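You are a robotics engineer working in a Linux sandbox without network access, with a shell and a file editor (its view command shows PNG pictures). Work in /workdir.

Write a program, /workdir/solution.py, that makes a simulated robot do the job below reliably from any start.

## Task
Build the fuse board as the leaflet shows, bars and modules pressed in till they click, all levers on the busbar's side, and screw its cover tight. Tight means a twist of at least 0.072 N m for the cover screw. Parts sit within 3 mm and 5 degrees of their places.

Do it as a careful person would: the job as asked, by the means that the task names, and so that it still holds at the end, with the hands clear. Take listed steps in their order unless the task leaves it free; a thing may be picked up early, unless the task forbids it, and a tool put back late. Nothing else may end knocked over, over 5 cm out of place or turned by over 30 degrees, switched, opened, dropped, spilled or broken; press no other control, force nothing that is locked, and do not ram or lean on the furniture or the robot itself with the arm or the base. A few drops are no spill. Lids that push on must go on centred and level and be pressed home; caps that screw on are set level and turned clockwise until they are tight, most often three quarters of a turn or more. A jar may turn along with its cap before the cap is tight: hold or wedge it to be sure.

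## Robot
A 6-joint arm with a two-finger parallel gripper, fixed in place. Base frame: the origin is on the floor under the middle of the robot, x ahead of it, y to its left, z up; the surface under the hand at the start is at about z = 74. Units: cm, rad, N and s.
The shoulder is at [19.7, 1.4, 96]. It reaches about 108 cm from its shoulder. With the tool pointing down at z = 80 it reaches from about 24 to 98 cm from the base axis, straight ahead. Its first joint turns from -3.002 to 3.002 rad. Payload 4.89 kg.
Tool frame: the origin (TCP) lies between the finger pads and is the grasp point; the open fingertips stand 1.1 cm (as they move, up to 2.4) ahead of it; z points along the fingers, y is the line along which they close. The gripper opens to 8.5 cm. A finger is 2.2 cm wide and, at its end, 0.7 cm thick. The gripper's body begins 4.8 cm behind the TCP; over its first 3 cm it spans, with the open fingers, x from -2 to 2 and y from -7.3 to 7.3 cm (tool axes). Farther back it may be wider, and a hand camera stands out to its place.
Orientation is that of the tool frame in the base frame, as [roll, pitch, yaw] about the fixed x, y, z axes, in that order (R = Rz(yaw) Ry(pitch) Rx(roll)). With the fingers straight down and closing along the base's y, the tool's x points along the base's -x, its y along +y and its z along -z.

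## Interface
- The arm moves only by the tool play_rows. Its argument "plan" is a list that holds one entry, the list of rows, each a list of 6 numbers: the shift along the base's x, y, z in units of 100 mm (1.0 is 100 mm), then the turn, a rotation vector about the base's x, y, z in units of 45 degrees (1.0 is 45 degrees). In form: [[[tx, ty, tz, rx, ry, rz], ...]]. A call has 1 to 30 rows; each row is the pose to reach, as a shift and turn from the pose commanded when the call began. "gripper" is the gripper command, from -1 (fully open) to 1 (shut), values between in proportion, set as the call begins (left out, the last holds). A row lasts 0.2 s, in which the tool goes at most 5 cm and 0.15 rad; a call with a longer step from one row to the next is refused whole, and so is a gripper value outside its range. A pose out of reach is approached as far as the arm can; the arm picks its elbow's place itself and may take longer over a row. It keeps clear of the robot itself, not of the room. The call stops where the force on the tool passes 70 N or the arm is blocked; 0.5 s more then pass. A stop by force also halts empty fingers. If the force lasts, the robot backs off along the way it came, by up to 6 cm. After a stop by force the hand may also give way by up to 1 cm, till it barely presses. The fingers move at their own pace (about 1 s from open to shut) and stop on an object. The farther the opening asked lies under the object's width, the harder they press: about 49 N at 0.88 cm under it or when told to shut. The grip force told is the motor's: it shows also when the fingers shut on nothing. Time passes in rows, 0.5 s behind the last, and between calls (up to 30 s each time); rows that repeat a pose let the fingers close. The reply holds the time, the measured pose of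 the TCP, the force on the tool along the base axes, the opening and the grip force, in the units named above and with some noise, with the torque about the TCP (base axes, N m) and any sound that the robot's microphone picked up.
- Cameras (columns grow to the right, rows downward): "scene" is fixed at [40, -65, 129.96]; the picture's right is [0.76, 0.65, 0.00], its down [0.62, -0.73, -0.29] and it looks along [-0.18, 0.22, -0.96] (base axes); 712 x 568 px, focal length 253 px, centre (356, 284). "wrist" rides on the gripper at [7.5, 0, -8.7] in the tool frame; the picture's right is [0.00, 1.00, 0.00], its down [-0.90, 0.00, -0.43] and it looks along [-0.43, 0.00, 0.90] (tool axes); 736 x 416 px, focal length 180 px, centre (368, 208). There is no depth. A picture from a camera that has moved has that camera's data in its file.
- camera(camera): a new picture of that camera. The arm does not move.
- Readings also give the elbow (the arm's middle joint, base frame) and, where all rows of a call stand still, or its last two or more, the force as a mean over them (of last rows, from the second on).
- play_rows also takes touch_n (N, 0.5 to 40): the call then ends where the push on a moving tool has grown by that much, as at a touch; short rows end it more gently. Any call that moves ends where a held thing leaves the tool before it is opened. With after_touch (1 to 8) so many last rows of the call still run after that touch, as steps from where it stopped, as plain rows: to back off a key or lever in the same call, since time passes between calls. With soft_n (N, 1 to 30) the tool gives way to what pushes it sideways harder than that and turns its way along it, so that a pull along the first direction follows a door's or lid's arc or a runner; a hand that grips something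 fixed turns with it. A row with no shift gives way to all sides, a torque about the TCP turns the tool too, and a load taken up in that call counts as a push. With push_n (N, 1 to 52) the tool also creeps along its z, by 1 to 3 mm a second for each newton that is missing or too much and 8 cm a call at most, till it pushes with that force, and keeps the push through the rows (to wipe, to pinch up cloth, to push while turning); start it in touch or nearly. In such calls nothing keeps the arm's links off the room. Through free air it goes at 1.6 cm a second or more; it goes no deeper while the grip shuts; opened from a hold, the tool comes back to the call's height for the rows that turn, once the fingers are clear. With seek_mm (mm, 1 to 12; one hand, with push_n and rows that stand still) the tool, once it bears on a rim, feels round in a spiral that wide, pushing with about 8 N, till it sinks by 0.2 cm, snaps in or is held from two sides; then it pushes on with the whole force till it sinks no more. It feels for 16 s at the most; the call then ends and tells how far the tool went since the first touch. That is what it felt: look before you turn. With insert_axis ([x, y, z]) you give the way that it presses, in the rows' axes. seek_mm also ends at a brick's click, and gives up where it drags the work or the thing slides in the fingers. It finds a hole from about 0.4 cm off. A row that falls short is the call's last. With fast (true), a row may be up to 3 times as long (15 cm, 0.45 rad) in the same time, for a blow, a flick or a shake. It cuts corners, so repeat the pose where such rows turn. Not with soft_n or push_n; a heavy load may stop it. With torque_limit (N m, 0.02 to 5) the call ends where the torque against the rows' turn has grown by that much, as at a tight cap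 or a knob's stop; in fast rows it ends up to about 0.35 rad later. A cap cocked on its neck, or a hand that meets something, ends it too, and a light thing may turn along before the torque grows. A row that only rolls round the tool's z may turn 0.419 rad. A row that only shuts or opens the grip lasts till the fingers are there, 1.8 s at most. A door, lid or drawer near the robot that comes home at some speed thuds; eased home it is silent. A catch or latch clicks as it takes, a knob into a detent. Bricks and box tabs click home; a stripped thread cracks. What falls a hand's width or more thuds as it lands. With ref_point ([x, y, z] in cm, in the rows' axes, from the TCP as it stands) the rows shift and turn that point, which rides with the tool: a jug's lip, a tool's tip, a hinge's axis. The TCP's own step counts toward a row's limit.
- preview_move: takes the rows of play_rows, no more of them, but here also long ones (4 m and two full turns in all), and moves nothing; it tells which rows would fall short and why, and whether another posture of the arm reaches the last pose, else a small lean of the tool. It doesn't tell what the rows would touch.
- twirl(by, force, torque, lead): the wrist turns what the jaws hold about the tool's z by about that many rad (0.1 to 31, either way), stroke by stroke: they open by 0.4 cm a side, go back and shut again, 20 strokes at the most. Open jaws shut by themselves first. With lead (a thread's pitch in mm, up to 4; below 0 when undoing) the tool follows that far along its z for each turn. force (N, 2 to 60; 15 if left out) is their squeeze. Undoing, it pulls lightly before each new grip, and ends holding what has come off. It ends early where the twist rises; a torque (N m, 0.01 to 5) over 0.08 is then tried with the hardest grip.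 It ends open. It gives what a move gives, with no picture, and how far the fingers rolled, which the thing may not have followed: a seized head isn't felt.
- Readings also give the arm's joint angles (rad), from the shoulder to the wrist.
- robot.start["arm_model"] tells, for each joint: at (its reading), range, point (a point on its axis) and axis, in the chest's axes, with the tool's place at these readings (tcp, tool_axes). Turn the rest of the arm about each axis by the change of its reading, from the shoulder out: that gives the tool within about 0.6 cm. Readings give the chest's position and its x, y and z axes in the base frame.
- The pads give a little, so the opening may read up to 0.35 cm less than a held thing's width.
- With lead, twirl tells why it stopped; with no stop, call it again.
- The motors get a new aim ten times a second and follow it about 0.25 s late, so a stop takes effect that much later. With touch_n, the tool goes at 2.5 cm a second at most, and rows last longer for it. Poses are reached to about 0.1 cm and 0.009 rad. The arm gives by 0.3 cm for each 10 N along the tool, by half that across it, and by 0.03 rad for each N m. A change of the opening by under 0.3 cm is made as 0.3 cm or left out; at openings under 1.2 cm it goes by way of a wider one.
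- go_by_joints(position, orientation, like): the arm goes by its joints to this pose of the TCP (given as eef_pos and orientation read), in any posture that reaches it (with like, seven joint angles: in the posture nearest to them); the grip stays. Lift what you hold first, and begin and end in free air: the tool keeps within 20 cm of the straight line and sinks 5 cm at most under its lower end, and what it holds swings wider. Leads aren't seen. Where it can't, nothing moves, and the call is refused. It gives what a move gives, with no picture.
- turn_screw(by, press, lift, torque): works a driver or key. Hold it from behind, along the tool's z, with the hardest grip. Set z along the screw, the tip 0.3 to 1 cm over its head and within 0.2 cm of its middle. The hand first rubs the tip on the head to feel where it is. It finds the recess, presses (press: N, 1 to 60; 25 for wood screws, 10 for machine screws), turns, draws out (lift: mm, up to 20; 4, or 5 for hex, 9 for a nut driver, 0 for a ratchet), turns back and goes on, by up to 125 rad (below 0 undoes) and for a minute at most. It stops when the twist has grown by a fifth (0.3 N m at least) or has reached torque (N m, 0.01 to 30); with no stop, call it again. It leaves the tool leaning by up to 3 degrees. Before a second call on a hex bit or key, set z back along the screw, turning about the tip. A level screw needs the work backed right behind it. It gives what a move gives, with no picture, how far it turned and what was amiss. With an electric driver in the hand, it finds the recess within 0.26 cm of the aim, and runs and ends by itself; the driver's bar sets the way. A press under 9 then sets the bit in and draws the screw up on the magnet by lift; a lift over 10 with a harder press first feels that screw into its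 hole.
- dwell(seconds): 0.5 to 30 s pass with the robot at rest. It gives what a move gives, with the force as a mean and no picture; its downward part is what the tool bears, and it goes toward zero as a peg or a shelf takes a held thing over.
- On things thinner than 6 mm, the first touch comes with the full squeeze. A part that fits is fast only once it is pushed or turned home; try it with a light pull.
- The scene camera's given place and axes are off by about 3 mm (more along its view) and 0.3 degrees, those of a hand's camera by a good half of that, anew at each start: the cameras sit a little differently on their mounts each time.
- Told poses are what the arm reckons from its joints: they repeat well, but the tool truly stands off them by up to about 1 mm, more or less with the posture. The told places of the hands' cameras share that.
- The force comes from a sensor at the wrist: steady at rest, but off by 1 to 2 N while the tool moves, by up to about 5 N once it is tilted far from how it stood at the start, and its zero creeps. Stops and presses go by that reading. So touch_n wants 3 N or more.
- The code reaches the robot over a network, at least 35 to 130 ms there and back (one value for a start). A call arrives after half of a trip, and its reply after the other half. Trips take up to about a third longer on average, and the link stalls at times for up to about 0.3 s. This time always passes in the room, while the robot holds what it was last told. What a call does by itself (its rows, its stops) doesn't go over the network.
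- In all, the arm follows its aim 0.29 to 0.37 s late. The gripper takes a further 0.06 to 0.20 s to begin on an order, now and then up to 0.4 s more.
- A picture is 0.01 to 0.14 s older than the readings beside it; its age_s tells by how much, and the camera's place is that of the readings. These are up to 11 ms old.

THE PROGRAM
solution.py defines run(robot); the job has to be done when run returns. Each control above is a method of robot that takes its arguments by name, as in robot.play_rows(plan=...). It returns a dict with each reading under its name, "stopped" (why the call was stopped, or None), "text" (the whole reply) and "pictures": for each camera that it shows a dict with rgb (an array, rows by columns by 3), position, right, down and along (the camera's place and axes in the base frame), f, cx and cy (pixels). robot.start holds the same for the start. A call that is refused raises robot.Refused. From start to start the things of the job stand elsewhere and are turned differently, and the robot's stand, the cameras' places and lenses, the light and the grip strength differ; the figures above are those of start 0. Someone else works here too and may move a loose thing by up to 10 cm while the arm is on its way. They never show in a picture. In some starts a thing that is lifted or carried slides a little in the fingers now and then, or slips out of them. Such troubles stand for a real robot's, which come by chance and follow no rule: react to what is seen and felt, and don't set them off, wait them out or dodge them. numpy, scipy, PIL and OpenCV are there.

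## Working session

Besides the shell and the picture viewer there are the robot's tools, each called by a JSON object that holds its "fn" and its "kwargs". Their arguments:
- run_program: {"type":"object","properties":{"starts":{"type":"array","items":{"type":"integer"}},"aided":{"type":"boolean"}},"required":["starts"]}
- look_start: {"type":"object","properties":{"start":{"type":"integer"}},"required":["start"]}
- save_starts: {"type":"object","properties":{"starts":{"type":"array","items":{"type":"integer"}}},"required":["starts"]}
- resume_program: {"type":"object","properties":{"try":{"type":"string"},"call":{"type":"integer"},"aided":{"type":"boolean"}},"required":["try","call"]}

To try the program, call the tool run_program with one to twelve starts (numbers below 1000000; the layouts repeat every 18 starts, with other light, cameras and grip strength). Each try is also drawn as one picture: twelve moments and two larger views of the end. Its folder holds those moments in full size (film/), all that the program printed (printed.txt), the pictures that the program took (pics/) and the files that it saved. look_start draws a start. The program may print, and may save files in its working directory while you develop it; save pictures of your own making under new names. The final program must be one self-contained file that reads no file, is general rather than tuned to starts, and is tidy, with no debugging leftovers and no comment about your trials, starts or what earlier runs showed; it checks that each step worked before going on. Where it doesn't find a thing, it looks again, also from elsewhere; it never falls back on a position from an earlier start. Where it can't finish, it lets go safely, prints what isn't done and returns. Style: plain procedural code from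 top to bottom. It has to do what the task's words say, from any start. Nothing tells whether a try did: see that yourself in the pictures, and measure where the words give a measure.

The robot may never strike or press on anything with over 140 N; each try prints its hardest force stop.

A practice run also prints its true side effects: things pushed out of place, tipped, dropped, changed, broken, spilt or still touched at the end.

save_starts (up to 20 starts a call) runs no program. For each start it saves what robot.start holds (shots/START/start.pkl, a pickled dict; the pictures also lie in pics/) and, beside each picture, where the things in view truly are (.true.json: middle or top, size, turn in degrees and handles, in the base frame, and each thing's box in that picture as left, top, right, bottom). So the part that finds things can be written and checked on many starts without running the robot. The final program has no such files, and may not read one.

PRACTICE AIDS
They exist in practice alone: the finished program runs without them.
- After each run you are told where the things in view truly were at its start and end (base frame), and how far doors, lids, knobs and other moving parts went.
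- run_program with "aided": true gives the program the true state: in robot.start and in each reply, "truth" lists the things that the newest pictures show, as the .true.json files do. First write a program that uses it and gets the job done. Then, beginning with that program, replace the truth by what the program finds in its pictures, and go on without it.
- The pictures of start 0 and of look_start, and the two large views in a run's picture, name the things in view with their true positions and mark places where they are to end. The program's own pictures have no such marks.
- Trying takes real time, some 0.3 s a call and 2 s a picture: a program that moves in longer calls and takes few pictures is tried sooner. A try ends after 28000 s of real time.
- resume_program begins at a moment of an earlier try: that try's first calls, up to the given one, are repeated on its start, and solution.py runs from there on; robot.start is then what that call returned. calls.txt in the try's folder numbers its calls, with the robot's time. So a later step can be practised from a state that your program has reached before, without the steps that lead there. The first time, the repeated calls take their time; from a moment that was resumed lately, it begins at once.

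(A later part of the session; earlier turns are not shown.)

{"fn": "run_program", "kwargs": {"starts": [170,171,172,173,174,175,176,177,178,179]}}

```text
start 170: the program ran to its end; ended at 3345 s after 1227 calls; force stops 0; side effects: none; picture: runs/055_start170/film.png
truly, at the start (base frame, cm): fuse board case middle [57.7, -45.4, 77.7], turned -138.0 degrees; cable entry middle [65.3, -19.1, 75.7], turned -123.0 degrees; cable entry middle [69.1, -9.2, 75.7], turned -122.0 degrees; fuse board cover middle [95.1, -20.3, 75.3], turned 125.0 degrees; earth bar middle [21.2, -56.7, 74.6], turned -76.0 degrees; neutral bar middle [36.5, -39.9, 74.6], turned 137.0 degrees; busbar middle [46.7, -34.0, 75.3], turned -124.0 degrees; main switch middle [29.5, -49.5, 75.8], turned -110.0 degrees; earth leakage switch middle [19.7, -71.0, 75.8], turned -130.0 degrees; orange lever breaker middle [28.0, -67.4, 77.9], turned -153.0 degrees; orange lever breaker middle [42.3, -57.2, 77.9], turned -132.0 degrees; blue lever breaker middle [41.5, -66.1, 77.9], turned -135.0 degrees; blue lever breaker middle [43.2, -83.7, 77.9], turned -131.0 degrees; green lever breaker middle [41.9, -74.5, 77.9], turned -157.0 degrees; green lever breaker middle [30.8, -63.1, 77.9], turned -135.0 degrees; blanking module middle [81.5, -32.2, 74.9], turned -31.0 degrees
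truly, at the end (base frame, cm): fuse board case middle [57.7, -45.5, 77.7], turned -138.0 degrees; fuse board cover middle [57.6, -45.5, 81.9], turned -138.0 degrees; main switch middle [51.7, -50.9, 80.4], turned -137.0 degrees; earth leakage switch middle [54.4, -48.5, 80.4], turned -138.0 degrees; orange lever breaker middle [57.7, -45.5, 80.4], turned -138.0 degrees; orange lever breaker middle [56.4, -46.7, 80.4], turned -138.0 degrees; blue lever breaker middle [59.0, -44.3, 80.4], turned -138.0 degrees; blue lever breaker middle [60.4, -43.0, 80.4], turned -138.0 degrees; green lever breaker middle [63.0, -40.6, 80.4], turned -138.0 degrees; green lever breaker middle [61.7, -41.8, 80.4], turned -138.0 degrees; blanking module middle [64.4, -39.4, 80.0], turned -138.0 degrees; cover screw middle [66.4, -37.6, 81.3], turned 45.0 degrees; yellow screwdriver middle [76.8, -9.4, 75.5], turned -129.0 degrees; screw holder middle [74.2, -2.8, 74.6], turned -135.0 degrees
The fuse board is built, its cover is screwed tight, and the screwdriver is back in its place.

start 171: the program ran to its end; ended at 2954 s after 1204 calls; force stops 0; side effects: none; picture: runs/055_start171/film.png
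truly, at the start (base frame, cm): fuse board case middle [63.3, -44.6, 77.7], turned -138.0 degrees; cable entry middle [60.2, -26.4, 75.7], turned -112.0 degrees; cable entry middle [52.8, -23.8, 75.7], turned 43.0 degrees; fuse board cover middle [85.0, -21.8, 75.3], turned -129.0 degrees; earth bar middle [28.8, -47.6, 74.6], turned -24.0 degrees; neutral bar middle [40.1, -93.4, 74.6], turned 98.0 degrees; busbar middle [42.0, -38.0, 74.6], turned 86.0 degrees; main switch middle [14.9, -68.1, 75.8], turned 15.0 degrees; earth leakage switch middle [20.0, -55.0, 75.8], turned 124.0 degrees; orange lever breaker middle [29.3, -65.6, 77.9], turned -135.0 degrees; orange lever breaker middle [50.4, -61.0, 77.9], turned -139.0 degrees; blue lever breaker middle [35.3, -57.3, 77.9], turned -120.0 degrees; blue lever breaker middle [28.2, -70.9, 77.9], turned -129.0 degrees; green lever breaker middle [38.6, -73.1, 77.9], turned -114.0 degrees; green lever breaker middle [32.4, -61.8, 77.9], turned -137.0 degrees; blanking module middle [62.9, -7.2, 74.9], turned 98.0 degrees
truly, at the end (base frame, cm): fuse board case middle [63.3, -44.7, 77.7], turned -138.0 degrees; cable entry middle [74.4, -47.9, 79.7], turned 43.0 degrees; cable entry middle [65.5, -55.9, 79.7], turned -138.0 degrees; fuse board cover middle [85.0, -21.8, 75.3], turned -129.0 degrees; earth bar middle [71.9, -45.8, 78.5], turned -137.0 degrees; neutral bar middle [63.6, -53.3, 78.5], turned 42.0 degrees; busbar middle [60.3, -38.8, 78.5], turned 43.0 degrees; main switch middle [57.3, -50.2, 80.4], turned -138.0 degrees; earth leakage switch middle [60.0, -47.7, 80.4], turned -137.0 degrees; orange lever breaker middle [62.0, -45.9, 80.4], turned -137.0 degrees; orange lever breaker middle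 [63.3, -44.7, 80.4], turned -137.0 degrees; blue lever breaker middle [64.6, -43.5, 80.4], turned -137.0 degrees; blue lever breaker middle [66.0, -42.3, 80.4], turned -137.0 degrees; green lever breaker middle [68.6, -39.8, 80.4], turned -137.0 degrees; green lever breaker middle [67.3, -41.1, 80.4], turned -137.0 degrees; blanking module middle [62.9, -7.2, 74.9], turned 98.0 degrees
Trouble: the neutral bar slipped.
Trouble: the earth bar slipped.
Trouble: there is no way to take the blanking module.
Trouble: there is no way to take the blanking module.
Trouble: there is no way to take the blanking module.
Trouble: there is no way to take the blanking module.
Trouble: there is no way to take the blanking module.
Trouble: there is no way to take the blanking module.
Trouble: there is no way to take the blanking module.
Trouble: the fingers missed the blanking module.
Trouble: the fingers missed the blanking module.
Trouble: the fingers missed the blanking module.
Not done: fitting the blanking module, fitting the cover, fitting the screw, tightening the screws, putting the screwdriver back.

start 172: the program ran to its end; ended at 3741 s after 1382 calls; force stops 0; side effects: none; picture: runs/055_start172/film.png
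truly, at the start (base frame, cm): fuse board case middle [60.8, -51.4, 77.7], turned -135.0 degrees; cable entry middle [47.9, -38.5, 75.7], turned 27.0 degrees; cable entry middle [62.3, -21.9, 75.7], turned -119.0 degrees; fuse board cover middle [88.6, -28.7, 75.3], turned -149.0 degrees; earth bar middle [32.5, -57.8, 74.6], turned -44.0 degrees; neutral bar middle [17.4, -80.5, 74.6], turned 101.0 degrees; busbar middle [40.0, -37.0, 74.6], turned 46.0 degrees; main switch middle [41.9, -62.4, 77.9], turned -147.0 degrees; earth leakage switch middle [49.4, -84.5, 75.8], turned 163.0 degrees; orange lever breaker middle [27.3, -75.7, 77.9], turned -143.0 degrees; orange lever breaker middle [49.8, -70.4, 77.9], turned -125.0 degrees; blue lever breaker middle [38.0, -66.8, 77.9], turned -140.0 degrees; blue lever breaker middle [27.5, -82.0, 77.9], turned -137.0 degrees; green lever breaker middle [42.1, -86.4, 77.9], turned -130.0 degrees; green lever breaker middle [28.3, -68.9, 77.9], turned -111.0 degrees; blanking module middle [56.4, -30.9, 74.9], turned -118.0 degrees
truly, at the end (base frame, cm): fuse board case middle [60.8, -51.4, 77.7], turned -135.0 degrees; fuse board cover middle [60.7, -51.5, 81.9], turned -135.0 degrees; main switch middle [55.0, -57.1, 80.4], turned -135.0 degrees; earth leakage switch middle [57.6, -54.6, 80.4], turned -135.0 degrees; orange lever breaker middle [59.5, -52.7, 80.4], turned -135.0 degrees; orange lever breaker middle [60.8, -51.4, 80.4], turned -135.0 degrees; blue lever breaker middle [62.0, -50.1, 80.4], turned -135.0 degrees; blue lever breaker middle [63.3, -48.9, 80.4], turned -135.0 degrees; green lever breaker middle [65.8, -46.3, 80.4], turned -135.0 degrees; green lever breaker middle [64.6, -47.6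, 80.4], turned -135.0 degrees; blanking module middle [67.1, -45.1, 80.0], turned 45.0 degrees; cover screw middle [69.0, -43.1, 81.3], turned 93.0 degrees; yellow screwdriver middle [76.4, -16.0, 75.5], turned -133.0 degrees; screw holder middle [74.2, -9.9, 74.6], turned -135.0 degrees
Trouble: the neutral bar slipped.
Trouble: the screwdriver is sliding out of the fingers.
The fuse board is built, its cover is screwed tight, and the screwdriver is back in its place.

start 173: the program ran to its end; ended at 3665 s after 1409 calls; force stops 0; side effects: none; picture: runs/055_start173/film.png
truly, at the start (base frame, cm): fuse board case middle [63.4, -35.5, 77.7], turned -135.0 degrees; cable entry middle [44.9, -30.2, 75.7], turned 119.0 degrees; cable entry middle [94.0, 8.0, 75.7], turned -126.0 degrees; fuse board cover middle [93.4, -17.3, 75.3], turned -143.0 degrees; earth bar middle [40.4, -38.5, 74.6], turned 127.0 degrees; neutral bar middle [33.8, -82.2, 74.6], turned 63.0 degrees; busbar middle [48.4, -49.5, 74.6], turned -63.0 degrees; main switch middle [23.6, -55.5, 75.8], turned -49.0 degrees; earth leakage switch middle [66.8, -57.2, 75.8], turned 117.0 degrees; orange lever breaker middle [34.1, -63.8, 77.9], turned -139.0 degrees; orange lever breaker middle [48.2, -61.2, 77.9], turned -107.0 degrees; blue lever breaker middle [37.6, -50.8, 77.9], turned -118.0 degrees; blue lever breaker middle [41.7, -73.9, 77.9], turned -136.0 degrees; green lever breaker middle [45.1, -68.8, 77.9], turned -157.0 degrees; green lever breaker middle [37.0, -57.9, 77.9], turned -137.0 degrees; blanking module middle [59.8, -15.9, 74.9], turned -124.0 degrees
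truly, at the end (base frame, cm): fuse board case middle [63.4, -35.5, 77.7], turned -135.0 degrees; fuse board cover middle [63.4, -35.5, 81.9], turned -135.0 degrees; main switch middle [57.7, -41.2, 80.4], turned -135.0 degrees; earth leakage switch middle [60.2, -38.7, 80.4], turned -135.0 degrees; orange lever breaker middle [62.1, -36.8, 80.4], turned -135.0 degrees; orange lever breaker middle [63.4, -35.5, 80.4], turned -135.0 degrees; blue lever breaker middle [64.7, -34.3, 80.4], turned -135.0 degrees; blue lever breaker middle [66.0, -33.0, 80.4], turned -135.0 degrees; green lever breaker middle [68.5, -30.5, 80.4], turned -135.0 degrees; green lever breaker middle [67.2, -31.7, 80.4], turned -135.0 degrees; blanking module middle [69.8, -29.2, 80.0], turned 45.0 degrees; cover screw middle [71.7, -27.3, 81.3], turned -73.0 degrees; yellow screwdriver middle [80.2, -6.3, 75.5], turned -138.0 degrees; screw holder middle [77.8, 0.7, 74.6], turned -135.0 degrees
The fuse board is built, its cover is screwed tight, and the screwdriver is back in its place.

start 174: the program ran to its end; ended at 6082 s after 1978 calls; force stops 0; side effects: none; picture: runs/055_start174/film.png
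truly, at the start (base frame, cm): fuse board case middle [65.4, -51.3, 77.7], turned 50.0 degrees; cable entry middle [35.5, -46.2, 75.7], turned -178.0 degrees; cable entry middle [64.9, -17.6, 75.7], turned 93.0 degrees; fuse board cover middle [89.6, -27.0, 75.3], turned 134.0 degrees; earth bar middle [22.2, -65.5, 74.6], turned -109.0 degrees; neutral bar middle [44.6, -92.0, 74.6], turned 159.0 degrees; busbar middle [49.5, -42.3, 74.6], turned -143.0 degrees; main switch middle [20.4, -79.7, 75.8], turned 45.0 degrees; earth leakage switch middle [29.3, -55.3, 75.8], turned -172.0 degrees; orange lever breaker middle [29.0, -73.4, 77.9], turned -126.0 degrees; orange lever breaker middle [55.5, -70.9, 77.9], turned -129.0 degrees; blue lever breaker middle [44.0, -70.1, 77.9], turned -147.0 degrees; blue lever breaker middle [50.9, -81.5, 77.9], turned -166.0 degrees; green lever breaker middle [39.6, -80.6, 77.9], turned -138.0 degrees; green lever breaker middle [31.5, -70.3, 77.9], turned -135.0 degrees; blanking module middle [59.3, -26.5, 74.9], turned 139.0 degrees
truly, at the end (base frame, cm): fuse board case middle [65.5, -51.3, 77.7], turned 50.0 degrees; cable entry middle [61.8, -40.4, 79.7], turned 49.0 degrees; fuse board cover middle [65.5, -51.3, 81.9], turned 49.0 degrees; main switch middle [70.7, -45.1, 80.4], turned 50.0 degrees; earth leakage switch middle [68.4, -47.9, 80.4], turned 50.0 degrees; orange lever breaker middle [66.7, -49.9, 80.4], turned 49.0 degrees; orange lever breaker middle [65.5, -51.3, 80.4], turned 49.0 degrees; blue lever breaker middle [64.3, -52.7, 80.4], turned 50.0 degrees; blue lever breaker middle [63.2, -54.0, 80.4], turned 50.0 degrees; green lever breaker middle [60.8, -56.8, 80.4], turned 50.0 degrees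; green lever breaker middle [62.0, -55.4, 80.4], turned 50.0 degrees; blanking module middle [59.7, -58.2, 80.0], turned -130.0 degrees; cover screw middle [73.1, -42.4, 81.3], turned -26.0 degrees; yellow screwdriver middle [75.1, -17.5, 75.5], turned -134.0 degrees; screw holder middle [74.2, -9.9, 74.6], turned -135.0 degrees
Trouble: a screw's head is not down on the cover.
Trouble: a screw's head is not down on the cover.
Trouble: a screw's head is not down on the cover.
Trouble: a screw's head is not down on the cover.
The fuse board is built, its cover is screwed tight, and the screwdriver is back in its place.

start 175: the program ran to its end; ended at 3998 s after 1454 calls; force stops 0; side effects: none; picture: runs/055_start175/film.png
truly, at the start (base frame, cm): fuse board case middle [73.0, -11.0, 77.7], turned -42.0 degrees; cable entry middle [44.5, -16.7, 75.7], turned -26.0 degrees; cable entry middle [48.5, -10.6, 75.7], turned 22.0 degrees; fuse board cover middle [108.6, 9.0, 75.3], turned -140.0 degrees; earth bar middle [63.3, -28.1, 74.6], turned -11.0 degrees; neutral bar middle [32.1, -46.4, 74.6], turned -105.0 degrees; busbar middle [37.8, -13.7, 74.6], turned 43.0 degrees; main switch middle [53.7, -21.9, 75.8], turned 60.0 degrees; earth leakage switch middle [67.2, -56.8, 75.8], turned -113.0 degrees; orange lever breaker middle [31.7, -29.1, 77.9], turned -136.0 degrees; orange lever breaker middle [56.0, -35.3, 77.9], turned -157.0 degrees; blue lever breaker middle [41.2, -23.0, 77.9], turned -153.0 degrees; blue lever breaker middle [48.9, -45.5, 77.9], turned -136.0 degrees; green lever breaker middle [54.1, -41.2, 77.9], turned -129.0 degrees; green lever breaker middle [42.2, -34.8, 77.9], turned -144.0 degrees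; blanking module middle [74.4, 14.1, 74.9], turned 50.0 degrees
truly, at the end (base frame, cm): fuse board case middle [73.1, -11.0, 77.7], turned -42.0 degrees; cable entry middle [84.1, -7.6, 79.7], turned -42.0 degrees; cable entry middle [75.2, 0.4, 79.7], turned -42.0 degrees; fuse board cover middle [73.0, -10.9, 81.9], turned -42.0 degrees; main switch middle [79.1, -16.4, 80.4], turned -42.0 degrees; earth leakage switch middle [76.4, -14.0, 80.4], turned -42.0 degrees; orange lever breaker middle [74.4, -12.2, 80.4], turned -42.0 degrees; orange lever breaker middle [73.1, -11.0, 80.4], turned -42.0 degrees; blue lever breaker middle [71.7, -9.8, 80.4], turned -42.0 degrees; blue lever breaker middle [70.4, -8.6, 80.4], turned -42.0 degrees; green lever breaker middle [67.7, -6.2, 80.4], turned -42.0 degrees; green lever breaker middle [69.0, -7.4, 80.4], turned -42.0 degrees; blanking module middle [66.4, -5.0, 80.0], turned 138.0 degrees; yellow screwdriver middle [93.9, 24.4, 74.8], turned -150.0 degrees; screw holder middle [84.9, 29.0, 74.6], turned -135.0 degrees
Trouble: the earth bar slipped.
Trouble: the screw slipped.
Trouble: the screwdriver slipped.
The fuse board is built, its cover is screwed tight, and the screwdriver is back in its place.

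start 176: the program ran to its end; ended at 2965 s after 1175 calls; force stops 0; side effects: none; picture: runs/055_start176/film.png
truly, at the start (base frame, cm): fuse board case middle [65.4, -34.2, 77.7], turned 135.0 degrees; cable entry middle [35.1, -32.8, 75.7], turned 60.0 degrees; cable entry middle [61.3, -7.1, 75.7], turned -155.0 degrees; fuse board cover middle [87.6, -13.4, 75.3], turned -127.0 degrees; earth bar middle [50.0, -54.0, 74.6], turned -44.0 degrees; neutral bar middle [20.4, -68.5, 74.6], turned -151.0 degrees; busbar middle [41.8, -41.9, 74.6], turned 154.0 degrees; main switch middle [49.9, -69.5, 75.8], turned -52.0 degrees; earth leakage switch middle [28.0, -75.4, 75.8], turned -92.0 degrees; orange lever breaker middle [22.1, -48.8, 77.9], turned -114.0 degrees; orange lever breaker middle [56.8, -49.6, 77.9], turned -144.0 degrees; blue lever breaker middle [42.5, -53.3, 77.9], turned -147.0 degrees; blue lever breaker middle [43.4, -77.4, 77.9], turned -170.0 degrees; green lever breaker middle [39.1, -65.2, 77.9], turned -134.0 degrees; green lever breaker middle [32.3, -47.2, 77.9], turned -116.0 degrees; blanking module middle [55.1, -12.4, 77.5], turned -154.0 degrees
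truly, at the end (base frame, cm): fuse board case middle [65.3, -34.1, 77.7], turned 135.0 degrees; fuse board cover middle [65.3, -34.1, 81.9], turned 134.0 degrees; main switch middle [59.7, -28.3, 80.4], turned 134.0 degrees; earth leakage switch middle [62.2, -30.9, 80.4], turned 134.0 degrees; orange lever breaker middle [64.1, -32.8, 80.4], turned 134.0 degrees; orange lever breaker middle [65.3, -34.1, 80.4], turned 135.0 degrees; blue lever breaker middle [66.6, -35.3, 80.4], turned 135.0 degrees; blue lever breaker middle [67.9, -36.6, 80.4], turned 134.0 degrees; green lever breaker middle [70.4, -39.2, 80.4], turned 134.0 degrees; green lever breaker middle [69.1, -37.9, 80.4], turned 135.0 degrees; yellow screwdriver middle [76.8, -1.1, 75.5], turned -136.0 degrees; screw holder middle [74.2, 4.2, 74.6], turned -135.0 degrees
The fuse board is built, its cover is screwed tight, and the screwdriver is back in its place.

start 177: the program ran to its end; ended at 3064 s after 1242 calls; force stops 0; side effects: none; picture: runs/055_start177/film.png
truly, at the start (base frame, cm): fuse board case middle [58.9, -32.7, 77.7], turned -133.0 degrees; cable entry middle [66.1, -0.4, 75.7], turned 133.0 degrees; cable entry middle [61.8, -2.8, 75.7], turned 10.0 degrees; fuse board cover middle [84.4, -18.0, 75.3], turned -43.0 degrees; earth bar middle [17.8, -58.3, 74.6], turned 47.0 degrees; neutral bar middle [19.6, -71.7, 74.6], turned -46.0 degrees; busbar middle [30.5, -39.5, 74.6], turned 51.0 degrees; main switch middle [42.3, -46.6, 75.8], turned -43.0 degrees; earth leakage switch middle [54.0, -70.6, 75.8], turned -149.0 degrees; orange lever breaker middle [28.7, -61.7, 77.9], turned -164.0 degrees; orange lever breaker middle [43.4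, -58.7, 77.9], turned -147.0 degrees; blue lever breaker middle [36.1, -51.6, 77.9], turned -135.0 degrees; blue lever breaker middle [39.7, -75.4, 77.9], turned -116.0 degrees; green lever breaker middle [38.9, -61.9, 77.9], turned -120.0 degrees; green lever breaker middle [24.7, -52.1, 77.9], turned -171.0 degrees; blanking module middle [58.1, -8.7, 74.9], turned -95.0 degrees
truly, at the end (base frame, cm): fuse board case middle [58.9, -32.8, 77.7], turned -133.0 degrees; fuse board cover middle [58.8, -32.7, 81.9], turned -133.0 degrees; main switch middle [53.3, -38.7, 80.4], turned -133.0 degrees; earth leakage switch middle [55.8, -36.1, 80.4], turned -133.0 degrees; orange lever breaker middle [57.6, -34.1, 80.4], turned -133.0 degrees; orange lever breaker middle [58.9, -32.8, 80.4], turned -133.0 degrees; blue lever breaker middle [60.1, -31.5, 80.4], turned -133.0 degrees; blue lever breaker middle [61.3, -30.1, 80.4], turned -133.0 degrees; green lever breaker middle [63.8, -27.5, 80.4], turned -133.0 degrees; green lever breaker middle [62.6, -28.8, 80.4], turned -133.0 degrees; blanking module middle [65.0, -26.2, 80.0], turned -133.0 degrees; yellow screwdriver middle [76.8, -1.2, 75.5], turned -136.0 degrees; screw holder middle [74.2, 4.2, 74.6], turned -135.0 degrees
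The fuse board is built, its cover is screwed tight, and the screwdriver is back in its place.

start 178: the program ran to its end; ended at 3388 s after 1335 calls; force stops 0; side effects: none; picture: runs/055_start178/film.png
truly, at the start (base frame, cm): fuse board case middle [53.5, -42.9, 77.7], turned 37.0 degrees; cable entry middle [29.2, -35.3, 75.7], turned 2.0 degrees; cable entry middle [61.7, -6.9, 75.7], turned -47.0 degrees; fuse board cover middle [81.0, -21.5, 75.3], turned -129.0 degrees; earth bar middle [14.4, -54.1, 74.6], turned 21.0 degrees; neutral bar middle [25.6, -48.8, 74.6], turned -24.0 degrees; busbar middle [37.2, -35.1, 74.6], turned 48.0 degrees; main switch middle [17.2, -77.6, 75.8], turned 81.0 degrees; earth leakage switch middle [45.0, -80.8, 75.8], turned -61.0 degrees; orange lever breaker middle [11.6, -63.1, 77.9], turned -123.0 degrees; orange lever breaker middle [36.4, -58.2, 77.9], turned -154.0 degrees; blue lever breaker middle [29.8, -62.0, 77.9], turned -140.0 degrees; blue lever breaker middle [31.9, -81.1, 77.9], turned -159.0 degrees; green lever breaker middle [41.7, -69.0, 77.9], turned -149.0 degrees; green lever breaker middle [26.8, -68.7, 77.9], turned -113.0 degrees; blanking module middle [56.7, -10.2, 74.9], turned -9.0 degrees
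truly, at the end (base frame, cm): fuse board case middle [53.6, -42.9, 77.7], turned 37.0 degrees; cable entry middle [52.4, -31.4, 79.7], turned 38.0 degrees; cable entry middle [42.8, -38.6, 79.7], turned -143.0 degrees; fuse board cover middle [53.5, -42.9, 81.9], turned 37.0 degrees; main switch middle [60.1, -38.0, 80.4], turned 37.0 degrees; earth leakage switch middle [57.2, -40.2, 80.4], turned 37.0 degrees; orange lever breaker middle [55.0, -41.8, 80.4], turned 37.0 degrees; orange lever breaker middle [53.6, -42.9, 80.4], turned 37.0 degrees; blue lever breaker middle [52.1, -44.0, 80.4], turned 37.0 degrees; blue lever breaker middle [50.7, -45.0, 80.4], turned 37.0 degrees; green lever breaker middle [47.8, -47.2, 80.4], turned 37.0 degrees; green lever breaker middle [49.3, -46.1, 80.4], turned 37.0 degrees; blanking module middle [46.4, -48.3, 80.0], turned 37.0 degrees; cover screw middle [62.9, -35.8, 81.3], turned 62.0 degrees; yellow screwdriver middle [68.8, -9.8, 75.5], turned -134.0 degrees; screw holder middle [67.2, -2.8, 74.6], turned -135.0 degrees
Trouble: the cable entry slipped.
Trouble: the fingers did not get down beside the main switch.
Trouble: the main switch slipped.
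The fuse board is built, its cover is screwed tight, and the screwdriver is back in its place.

start 179: the program ran to its end; ended at 3320 s after 1285 calls; force stops 0; side effects: none; picture: runs/055_start179/film.png
truly, at the start (base frame, cm): fuse board case middle [46.8, -48.1, 77.7], turned -129.0 degrees; cable entry middle [32.3, -32.2, 75.7], turned -46.0 degrees; cable entry middle [56.6, -11.4, 75.7], turned 126.0 degrees; fuse board cover middle [78.1, -24.9, 75.3], turned 44.0 degrees; earth bar middle [3.5, -64.3, 74.6], turned 54.0 degrees; neutral bar middle [18.9, -90.4, 74.6], turned -31.0 degrees; busbar middle [31.9, -40.8, 74.6], turned -135.0 degrees; main switch middle [31.4, -71.2, 75.8], turned -134.0 degrees; earth leakage switch middle [13.1, -57.4, 75.8], turned -160.0 degrees; orange lever breaker middle [15.6, -76.7, 77.9], turned -146.0 degrees; orange lever breaker middle [34.0, -63.1, 77.9], turned -150.0 degrees; blue lever breaker middle [23.5, -62.8, 77.9], turned -141.0 degrees; blue lever breaker middle [21.8, -76.6, 77.9], turned -138.0 degrees; green lever breaker middle [33.7, -84.3, 77.9], turned -106.0 degrees; green lever breaker middle [24.1, -56.5, 77.9], turned -124.0 degrees; blanking module middle [51.4, -22.0, 74.9], turned -143.0 degrees
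truly, at the end (base frame, cm): fuse board case middle [46.8, -48.2, 77.7], turned -129.0 degrees; fuse board cover middle [46.8, -48.4, 81.9], turned -129.0 degrees; main switch middle [41.7, -54.6, 80.4], turned -129.0 degrees; earth leakage switch middle [44.0, -51.7, 80.4], turned -129.0 degrees; orange lever breaker middle [46.8, -48.2, 80.4], turned -129.0 degrees; orange lever breaker middle [45.7, -49.6, 80.4], turned -129.0 degrees; blue lever breaker middle [47.9, -46.8, 80.4], turned -129.0 degrees; blue lever breaker middle [49.0, -45.4, 80.4], turned -129.0 degrees; green lever breaker middle [51.3, -42.6, 80.4], turned -129.0 degrees; green lever breaker middle [50.2, -44.0, 80.4], turned -129.0 degrees; blanking module middle [52.4, -41.2, 80.0], turned -129.0 degrees; cover screw middle [54.1, -39.1, 81.3], turned 62.0 degrees; yellow screwdriver middle [67.2, -15.6, 75.5], turned -137.0 degrees; screw holder middle [63.6, -6.4, 74.6], turned -135.0 degrees
Trouble: the fingers missed the earth bar.
Trouble: the fingers missed the screw.
The fuse board is built, its cover is screwed tight, and the screwdriver is back in its place.
```

```bash
cd /workdir; n=$(grep "install DONE" runs/055_start171/log.txt | tail -1 | awk '{print $1}'); sed 's/  */ /g' runs/055_start171/log.txt | grep -i "blank" | head -3 | cut -c1-160;  sed 's/  */ /g' runs/055_start171/log.txt | awk -v a=$n '$1>a' | grep -v "album\|recover done\|find case\|install TROUBLE" | cut -c1-160 | head -40
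```

```text
 38 find blanking module [(0.13, [76.2, -55.2])]
 40 find blanking module []
 40 confirm blanking module False view 18 [ 76.2 -55.2 74. ] yaw 136.4 up [0. 0. 1.] 
 943 find blanking module [(0.05, [79.2, -82.0])]
 943 confirm blanking module False view 207 [ 74.29 -84.88 74.88] yaw -58.5 up [-1. 0. 0.] 
 947 neighbours [] 
 947 find blanking module [(0.76, [66.0, -70.9]), (0.61, [72.4, -78.9]), (0.2, [78.9, -84.5]), (0.1, [60.9, -101.1])]
 950 find blanking module [(0.4, [68.0, -75.8])]
 950 confirm blanking module True view 210 [ 67.95 -75.75 74. ] yaw 31.0 up [0. 0. 1.] 
 950 find_again blanking module True astray False [17.5 26.1 3.5] tilt 0
 950 neighbours [] 
 950 plan blanking module None
 950 plan blanking module None
 950 plan blanking module None
 950 plan blanking module None
 950 nudge TROUBLE there is no way to take the blanking module
 950 rescue TROUBLE there is no way to take the blanking module
 955 find blanking module [(0.3, [67.9, -74.9])]
 955 confirm blanking module False view 212 [ 67.95 -75.75 74. ] yaw 31.0 up [0. 0. 1.] 
 959 neighbours [] 
 959 find blanking module [(0.63, [69.5, -76.5]), (0.61, [76.1, -83.7])]
 962 find blanking module [(0.39, [71.8, -79.5])]
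 962 confirm blanking module True view 215 [ 71.79 -79.54 74. ] yaw 40.1 up [0. 0. 1.] 
 962 find_again blanking module True astray False [17.3 31.5 3.5] tilt 0
 962 neighbours [] 
 962 plan blanking module None
 962 plan blanking module None
 962 plan blanking module None
 962 plan blanking module None
 962 nudge TROUBLE there is no way to take the blanking module
 962 rescue TROUBLE there is no way to take the blanking module
 967 find blanking module [(0.34, [72.6, -80.4])]
 967 confirm blanking module True view 217 [ 72.64 -80.41 74. ] yaw 41.2 up [0. 0. 1.] 
 967 neighbours [] 
 967 plan blanking module None
 967 plan blanking module None
 967 plan blanking module None
 967 plan blanking module None
 967 nudge TROUBLE there is no way to take the blanking module
 967 rescue TROUBLE there is no way to take the blanking module
 970 neighbours [] 
 974 neighbours [] 
 974 find blanking module [(0.62, [69.1, -76.1]), (0.42, [79.5, -87.9]), (0.4, [72.8, -80.2]), (0.38, [76.1, -84.0])]
```

```bash
cd /workdir && n=$(grep "set_screw DONE" runs/055_start174/log.txt | sed -n 2p | awk '{print $1}'); ./lg 055_start174 $n 9999 110 | grep  "screw turned\|head_height\|TROUBLE"
```

```text
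1047 head_height 0.95
1135 screw turned 6.824 twist 0.01 tip [11.07 -0.4 8.26] it turns freely and follows no thread real 2217
1171 screw turned 0.524 twist 0.00 tip [11.77 0.17 8.73] None real 2422
1176 screw turned 0.873 twist 0.00 tip [11.72 0.13 8.71] None real 2565
1181 screw turned 7.679 twist -0.01 tip [11.08 -0.54 8.22] None real 2668
1185 screw turned 6.65 twist 0.02 tip [11.03 -0.43 8.23] it turns freely and follows no thread real 2733
1233 screw turned 2.618 twist -0.07 tip [11.05 0.26 8.26] None real 2966
1238 screw turned 8.744 twist 0.01 tip [11.65 1.16 8.15] it turns freely and follows no thread real 3060
1266 screw turned 0.0 twist -0.01 tip [11.68 -0.08 8.46] the bit has found no recess real 3173
1297 screw turned 12.619 twist -0.01 tip [11.84 0.18 8.44] None real 3327
1302 screw turned 6.126 twist 0.01 tip [11.75 0.22 8.38] None real 3417
1305 screw turned 7.697 twist 0.00 tip [11.78 0.21 8.29] None real 3499
1308 screw turned 3.508 twist 0.01 tip [11.82 0.19 7.77] the twist has grown real 3558
1337 screw turned 15.411 twist -0.03 tip [-11.71 -0.16 8.57] None real 3711
1341 screw turned 13.666 twist -0.04 tip [-11.73 -0.13 8.43] None real 3778
1344 screw turned 8.762 twist -0.22 tip [-11.52 -0.03 7.78] the twist has grown real 3835
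1373 head_height 0.48
1380 head_height 0.49
1380 tighten TROUBLE a screw's head is not down on the cover
1391 head_height 0.48
1399 head_height 0.48
1453 screw turned 1.1 twist 0.02 tip [11.82 0.15 7.77] the twist has grown real 4116
1483 screw turned 1.082 twist 0.01 tip [-11.55 -0.18 7.81] the twist has grown real 4247
1511 head_height 0.47
1517 head_height 0.47
1517 tighten TROUBLE a screw's head is not down on the cover
1528 head_height 0.47
1536 head_height 0.50
1612 screw turned 0.035 twist -0.02 tip [11.8 0.13 7.79] the twist has grown real 4606
1646 screw turned 1.344 twist 0.02 tip [-11.6 -0.12 7.8 ] the twist has grown real 4748
1675 head_height 0.47
1681 head_height 0.45
1681 tighten TROUBLE a screw's head is not down on the cover
1692 head_height 0.47
1771 screw turned 0.698 twist 0.01 tip [11.8 0. 8.47] None real 5150
1774 screw turned 0.035 twist 0.02 tip [11.75 0.17 7.76] the twist has grown real 5200
1802 head_height 0.49
1808 head_height 0.47
1808 tighten TROUBLE a screw's head is not down on the cover
1819 head_height 0.49
1827 head_height 0.46
1880 screw turned 0.035 twist -0.01 tip [11.8 0.26 7.79] the twist has grown real 5536
1914 screw turned 0.035 twist 0.00 tip [-11.57 -0.09 7.81] the twist has grown real 5662
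1945 head_height 0.46
1951 head_height 0.46
```

```bash
cd /workdir && ls && wc -l src/*.py && cat src/e_world.py
```

```text
anys.py
bak
bench_any.py
build.sh
cases.txt
crop.py
dev.py
drops.py
e1.py
e2.py
e3.py
e4.py
e5.py
ed.py
exp
f1.py
f2.py
f2m.py
f3.py
f4.py
fitdev.py
found042.pkl
lf.py
lg
log.txt
lr
lt
meas.py
mkres.py
pics
runs
screwmaps.pkl
screws.pkl
screwviews.pkl
shots
slips.py
solution.py
src
st1.py
st2.py
st3.py
start0
starts.txt
sumlog.py
t1.py
t10.py
t11.py
t12.py
t124.py
t13.py
t14.py
t15.py
t16.py
t17.py
t18.py
t19.py
t2.py
t20.py
t21.py
t22.py
t23.py
t24.py
t25.py
t26.py
t27.py
t28.py
t29.py
t3.py
t30.py
t31.py
t32.py
t33.py
t34.py
t35.py
t36.py
t37.py
t38.py
t39.py
t4.py
t40.py
t41.py
t42.py
t43.py
t44.py
t45.py
t46.py
t5.py
t50.py
t51.py
t52.py
t53.py
t54.py
t55.py
t56.py
t57.py
t58.py
t59.py
t6.py
t60.py
t61.py
t62.py
t63.py
t64.py
t65.py
t66.py
t67.py
t68.py
t69.py
t7.py
t70.py
t71.py
t72.py
t73.py
t74.py
t75.py
t76.py
t77.py
t78.py
t79.py
t8.py
t80.py
t81.py
t82.py
t83.sh
t84.py
t85.py
t86.py
t9.py
v
view.py
   144 src/a_head.py
   192 src/b_arm.py
   113 src/c_parts.py
   332 src/d_vision.py
   281 src/e_world.py
   301 src/ee_stray.py
   244 src/f_plan.py
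   218 src/g_moves.py
   185 src/h_fit.py
   168 src/i_screw.py
    54 src/z_run.py
  2232 total


# ---------------------------------------------------------------- finding things

BENCH_LENGTH, BENCH_DEPTH = 120, 70
MAP_CORNER, MAP_SIZE = (-20, -100), (120, 200)
STOCK = [(CASE, 1), (COVER, 1), (LEAFLET, 1), (DRIVER, 1), (MAIN_SWITCH, 1), (LEAKAGE_SWITCH, 1), (EARTH_BAR, 1), (NEUTRAL_BAR, 1),
         (GREEN_BREAKER, 2), (BLUE_BREAKER, 2), (ORANGE_BREAKER, 2), (BUSBAR, 1), (BLANK, 1), (ENTRY, 2), (SCREW_STAND, 1), (SCREW, 2)]


def obstacles(*but):
    """The room that the things on the bench take, but for those named."""
    return np.vstack([NO_BOXES] + [moved(t.pose, t.kind.bulk) for t in world.things if t not in (arm.held, *world.gone, *but)])


def free_level():
    """The height over which there is nothing but the leaflet."""
    boxes = obstacles(*[t for t in world.things if t.kind is LEAFLET])
    return max([world.bench + world.headroom, *(boxes[:, 2] + extent(boxes)[:, 2] + 1.5)])


def middle_of(thing):
    return apply(thing.pose, thing.kind.middle)


def astray(thing):
    """Whether a thing lies otherwise than in one of its rests on the bench."""
    return not any((abs(raised(thing.pose, -world.bench) - rest)[2] < (0.01, 0.01, 0.01, 0.1)).all() for rest in thing.kind.rests)


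def look(camera="wrist"):
    world.view = view_of(camera, arm.robot.camera(camera=camera)["pictures"][camera])
    return world.view


def vantage(place, away, lean, side, roll):
    """The tool pose whose camera is so far from the place, leaning from over it to a side counted from the robot's."""
    return (pose(place=place) @ spin(2, heading(arm.base - place) + side) @ spin(1, lean) @ spin(2, roll - side)
            @ tool_down((0, 0, 0), 0) @ shift(*(-CAMERA - (0, 0, away))))


def bench_frame(place):
    """A frame at a place, with its x from the bench's front to its back."""
    return pose(place=place) @ spin(2, heading(world.outline[1] - world.outline[0]))


def look_from(choices):
    """A view from the first of these tool poses that is free; None if there is none.
    Other furniture may stand behind and beside the bench, so the hand does not go low there."""
    beyond = [[(BENCH_DEPTH, 0, 0), (99, BENCH_LENGTH, 12)], [(0, -30, 0), (99, 0, 12)], [(0, BENCH_LENGTH, 0), (99, 150, 12)]]
    boxes, outline = np.vstack([obstacles(), solids(beyond, bench_frame(np.r_[world.outline[0], world.bench]))]), grasping_outline()
    for T in choices:
        high = hover(T)
        if reachable(T) and reachable(high) and gap(np.vstack([moved(T, outline), moved(high, outline), arm_outline(T)]), boxes) > 1.5:
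            travel(T)
            return look()
    return None


def look_at(place, away, rolls=(0, 60, -60, 120, -120)):
    """A view of a place from as straight above as may be; after a trouble, from a little aside."""
    side, least = (world.dice.uniform(-90, 90), 9) if world.whim else (0, 0)
    return look_from(vantage(place, away + more, lean, side * (lean == least), roll)
                     for lean in (least, 12, 24, 36) for more in (0, 5) for roll in rolls)


def bench_outline(views):
    """The rectangle of the bench's size with the most wood just inside its front and side edges, and the least just outside them."""
    length, depth, half, fits = BENCH_LENGTH, BENCH_DEPTH, 130, []
    wood = np.sqrt(plan_view(views, WARMTH, np.r_[arm.base[:2] - half, world.bench], (2 * half, 2 * half), 1.0))
    for yaw in np.arange(-100, 100, 0.5):
        frame = spin(2, yaw) @ shift(15, -half)
        turned = cv2.warpAffine(wood, (shift(half, half) @ frame)[:2, [0, 1, 3]], (100, 2 * half), flags=cv2.WARP_INVERSE_MAP | cv2.INTER_LINEAR)
        front, side = (cv2.boxFilter(cv2.Sobel(turned, -1, *way, ksize=5), -1, size, anchor=(0, 0), normalize=False)
                       for way, size in (((1, 0), (1, length)), ((0, 1), (30, 1))))
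        score = (front + side)[:-length] - side[length:]
        y, x = np.unravel_index(score.argmax(), score.shape)
        fits.append((score.max(), pose(place=arm.base) @ frame @ shift(x, y)))
    corners = apply(max(fits, key=lambda f: f[0])[1], [(0, 0, 0), (depth, 0, 0), (depth, length, 0), (0, length, 0)])
    return np.float32(corners[:, :2])


def bench_bounds(margin):
    """Two corners that span the bench, as far as the arm reaches, and a margin."""
    return np.maximum(world.outline.min(0), arm.base[:2] - 108) - margin, np.minimum(world.outline.max(0), arm.base[:2] + 108) + margin


def sweep(radius, away=34):
    """Looks down on the bench from places along an arc about the robot."""
    places = [np.r_[arm.base[:2] + radius * spin(2, a)[:2, 0], world.bench] for a in np.arange(-90, 90, np.degrees(away * 0.62 / radius))]
    places = [p for p in places if cv2.pointPolygonTest(world.outline, tuple(p[:2]), True) > -6]
    if places and np.linalg.norm(places[-1] - arm.at[:3, 3]) < np.linalg.norm(places[0] - arm.at[:3, 3]):
        places.reverse()
    earlier = len(world.tints["wrist"])
    world.views += filter(None, [look_at(place, away) for place in places])
    for view in world.views if earlier < 12 else []:
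        view.shades = shades_of(view)


def find(kind, views, low, high, others, count=1):
    """Up to so many poses at which the views show a thing of this kind, each with its score, the best first."""
    rated, found = [], []
    for rest in kind.rests:
        for T in search(kind, rest, views, low, high, 4 + 3 * count, others):
            sharpest = sorted(views, key=lambda v: -sample(v.weight, project(v, apply(T, [kind.middle])))[0, 0])[:12 if kind is LEAFLET else 4]
            T, share = register(kind, [T], sharpest, others, 2.5 * kind.grain)
            if repeats(kind, T) and share > 0.25:
                T, share = fit(kind, best_along(kind, T, sharpest[0], others), sharpest, others, reaches=[1.5])
            if kind is ENTRY and T[2, 2] < 0.5:
                T = right_way_up(T, sharpest, others)
            rated.append((share * likeness(kind, T, views, others), T))
    for score, T in sorted(rated, key=lambda r: -r[0]):
        if len(found) < count and score > 0.05 and gap(moved(T, kind.bulk), others) > (0 if kind is SCREW else -0.3):
            found.append((score, T))
            others = np.vstack([others, moved(T, kind.bulk)])
    return found


def leaflet_by_edges(case):
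    """In shade the leaflet has the colour of the wood. Seeks its edges all over the bench behind the case, and gives a list as find does."""
    frame = bench_frame(case.pose[:3, 3])
    starts = [frame @ shift(x, y) @ spin(2, turn - 90) @ LEAFLET.rests[0] for x in range(20, 40, 3) for y in range(-16, 17, 4) for turn in (-12, 0, 12)]
    T, share = register(LEAFLET, starts, world.views, obstacles(), 2.5)
    return [(share, T)] * bool(share > 0.27)


def take_stock(stock):
    """Adds the things of these kinds that the survey's views show."""
    for kind, count in stock:
        found = [(score, T) for score, T in find(kind, world.views, *bench_bounds(3), obstacles(), count) if score > 0.15 or kind.radius < 15]
        if kind is LEAFLET and not found and world.things:
            found = leaflet_by_edges(world.things[0])
        world.things += [Record(kind=kind, pose=T, score=score) for score, T in found]


def calibrate(case):
    """Finds how the hand's camera sits on its mount, and the bench's height, from views of the case all round."""
    place = middle_of(case)
    views = [look_from(vantage(place, 24 + more, lean, side, roll + turn) for more in (0, 6) for turn in (0, 25, -25))
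             for lean, side, roll in ((0, 0, 0), (30, 0, 80), (28, -90, 140), (28, 90, -80), (15, 0, -140))]
    views = [view for view in views if view]
    found = find(CASE, views, place[:2] - 14, place[:2] + 14, NO_BOXES) if len(views) > 1 else []
    if not found:
        raise Trouble("the case was not seen well enough")
    T, reaches = align(CASE, found[0][1], views, NO_BOXES, 0.5), (4, 3, 2, 1.5, 1.5, 1.5)
    T, _ = fit(CASE, T, views, freedom=np.eye(6)[[0, 1, 2, 5]], reaches=reaches, mount=True)
    if abs(T[2, 3] - world.bench) > 0.3:
        world.bench = T[2, 3]
    T[2, 3] = world.bench
    case.pose, _ = fit(CASE, T, views, reaches=reaches[2:], mount=True)


def survey():
    """Looks the bench over, and lists what is on it."""
    del world.views[2:]
    for radius in (56, 42, 68):
        world.outline = bench_outline(world.views)
        sweep(radius)
        world.things = []
        take_stock(STOCK[:3])
        if {CASE, LEAFLET} <= {thing.kind for thing in world.things}:
            break
    else:
        raise Trouble("the case and the leaflet were not found")
    world.case = world.things[0]
    calibrate(world.case)
    sweep(82)
    world.outline = bench_outline(world.views)
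    world.things = [world.case]
    take_stock(STOCK[1:])
    if not any(thing.kind is LEAFLET for thing in world.things):
        raise Trouble("the leaflet was not found")
    world.headroom, world.smears = 12.0, plan_view(world.views, STEEL, np.r_[arm.base[:2] + MAP_CORNER, world.bench], MAP_SIZE, 1.0)
    for thing in world.things:
        doubtful = thing.kind is SCREW or thing.kind.grasps and thing.score < 0.3
        if doubtful and not confirm(thing, thing.pose) and not seek(thing, world.views):
            forget(thing)
    for kind, count in STOCK:
        missing = count - sum(thing.kind is kind for thing in world.things) if kind.grasps else 0
        world.things += filter(seek_everywhere, [Record(kind=kind, pose=UPRIGHT) for _ in range(missing)])
    world.views = []


def refit(thing, view):
    """Corrects a thing's pose from one view. Returns whether it is still where it was thought to be.
    Long, thin things keep their place lengthwise."""
    kind, known = thing.kind, thing.pose
    if kind is SCREW:
        return sample(view.shades[STEEL], project(view, apply(known, np.outer([-1.1, -0.8, -0.5, -0.2, 0], UP)))).mean() > 100
    T, share = register(kind, [known], [view], np.vstack([obstacles(thing), moved(arm.at, arm.load)]), 0.5)
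    if share > 0.36:
        thing.pose = T @ shift(*(inverse(T) @ known)[:3, 3] * (repeats(kind, T), False, kind is DRIVER))
    return share > 0.36 and np.linalg.norm(middle_of(thing) - apply(known, kind.middle)) < 0.6


def refit_case(views):
    """Corrects the case's pose from views of it. Returns whether they bore it out.
    Many of its edges would still fit after a push, so it is also sought anew by its colours."""
    case, others = world.case, obstacles(world.case)
    found = find(case.kind, views, case.pose[:2, 3] - 12, case.pose[:2, 3] + 12, NO_BOXES)
    T, share = register(case.kind, [case.pose] + [T for _, T in found], views, others, 1.0)
    if share > 0.3:
        case.pose = T
    return share > 0.3


def confirm(thing, T):
    """Looks closely at where a thing is thought to rest. Returns whether it does."""
    kind, place = thing.kind, apply(T, thing.kind.middle)
    view, least = look_at(place, 15 + kind.radius), 0.15 if kind in (CASE, EARTH_BAR, NEUTRAL_BAR, DRIVER) else 0.33
    if view and kind is SCREW:
        T = screw_in(view, place, obstacles(thing))
    else:
        found = find(kind, [view], place[:2] - 3, place[:2] + 3, obstacles(thing)) if view else []
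        T = found[0][1] if found and found[0][0] > least else None
    if T is not None:
        thing.pose = T
    return T is not None


def seek(thing, views, place=np.zeros(3), around_it=300):
    """Looks closely at the likeliest spots that the views show for a thing, till it is found."""
    low, high = np.clip([place[:2] - around_it, place[:2] + around_it], *bench_bounds(3))
    count = 8 if thing.kind is SCREW and around_it > 30 else 4
    return (low < high - 2).all() and any(confirm(thing, T) for _, T in find(thing.kind, views, low, high, obstacles(thing), count))


def seek_nearby(thing):
    place = np.r_[middle_of(thing)[:2], world.bench]
    views = list(filter(None, [look_at(place, 32, rolls) for rolls in ((-70, -30, 0), (70, 30, 0))]))
    mark_gone(views, place)
    return seek(thing, views, place, 16)


def seek_everywhere(thing):
    for away, radii in ((34, (56, 82)), (24, (48, 62, 76, 90))):
        world.views = [look("scene")]
        for radius in radii:
            sweep(radius, away)
        if seek(thing, world.views):
            return True
    return False


def locate(thing):
    """Makes sure of a thing's pose by a close look. If it isn't there, looks around it, then all over the bench."""
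    if thing is world.case:
        view = look_at(thing.pose[:3, 3], 32)
        found = view and refit_case([view]) or seek_nearby(thing) or seek_everywhere(thing)
    else:
        found = not astray(thing) and thing not in world.gone and confirm(thing, thing.pose) or find_again(thing)
    if not found:
        raise Trouble(f"the {thing.kind.name} was not found")


def forget(thing):
    world.things, world.gone = ([t for t in things if t is not thing] for things in (world.things, world.gone))


def mark_gone(views, place):
    """Notes the loose things near a place that the views show to have left their spots."""
    for thing in world.things:
        kind, others = thing.kind, obstacles(thing)
        if kind.grasps and kind is not SCREW and thing is not arm.held and np.linalg.norm(middle_of(thing) - place) < 18 + kind.radius:
            clear = [view for view in views if in_sight(view, apply(thing.pose, kind.points), others).mean() > 0.75]
            if clear and fit(kind, thing.pose, clear, others)[1] < (0.12 if kind is DRIVER else 0.22):
                world.gone.append(thing)


def find_the_gone():
    """Finds anew the things that have left their spots."""
    for _ in world.things:
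        if world.gone:
            find_again(world.gone[0])


def thing_of(kind):
    """The loose thing of a kind to take next: one that lies astray, else the nearest. If none is known, looks for one."""
    if not any(thing.kind is kind for thing in world.things):
        locate(Record(kind=kind, pose=raised(world.case.pose, 10)))
    return min((t for t in world.things if t.kind is kind), key=lambda t: (not astray(t), np.linalg.norm(middle_of(t) - arm.base)))
```

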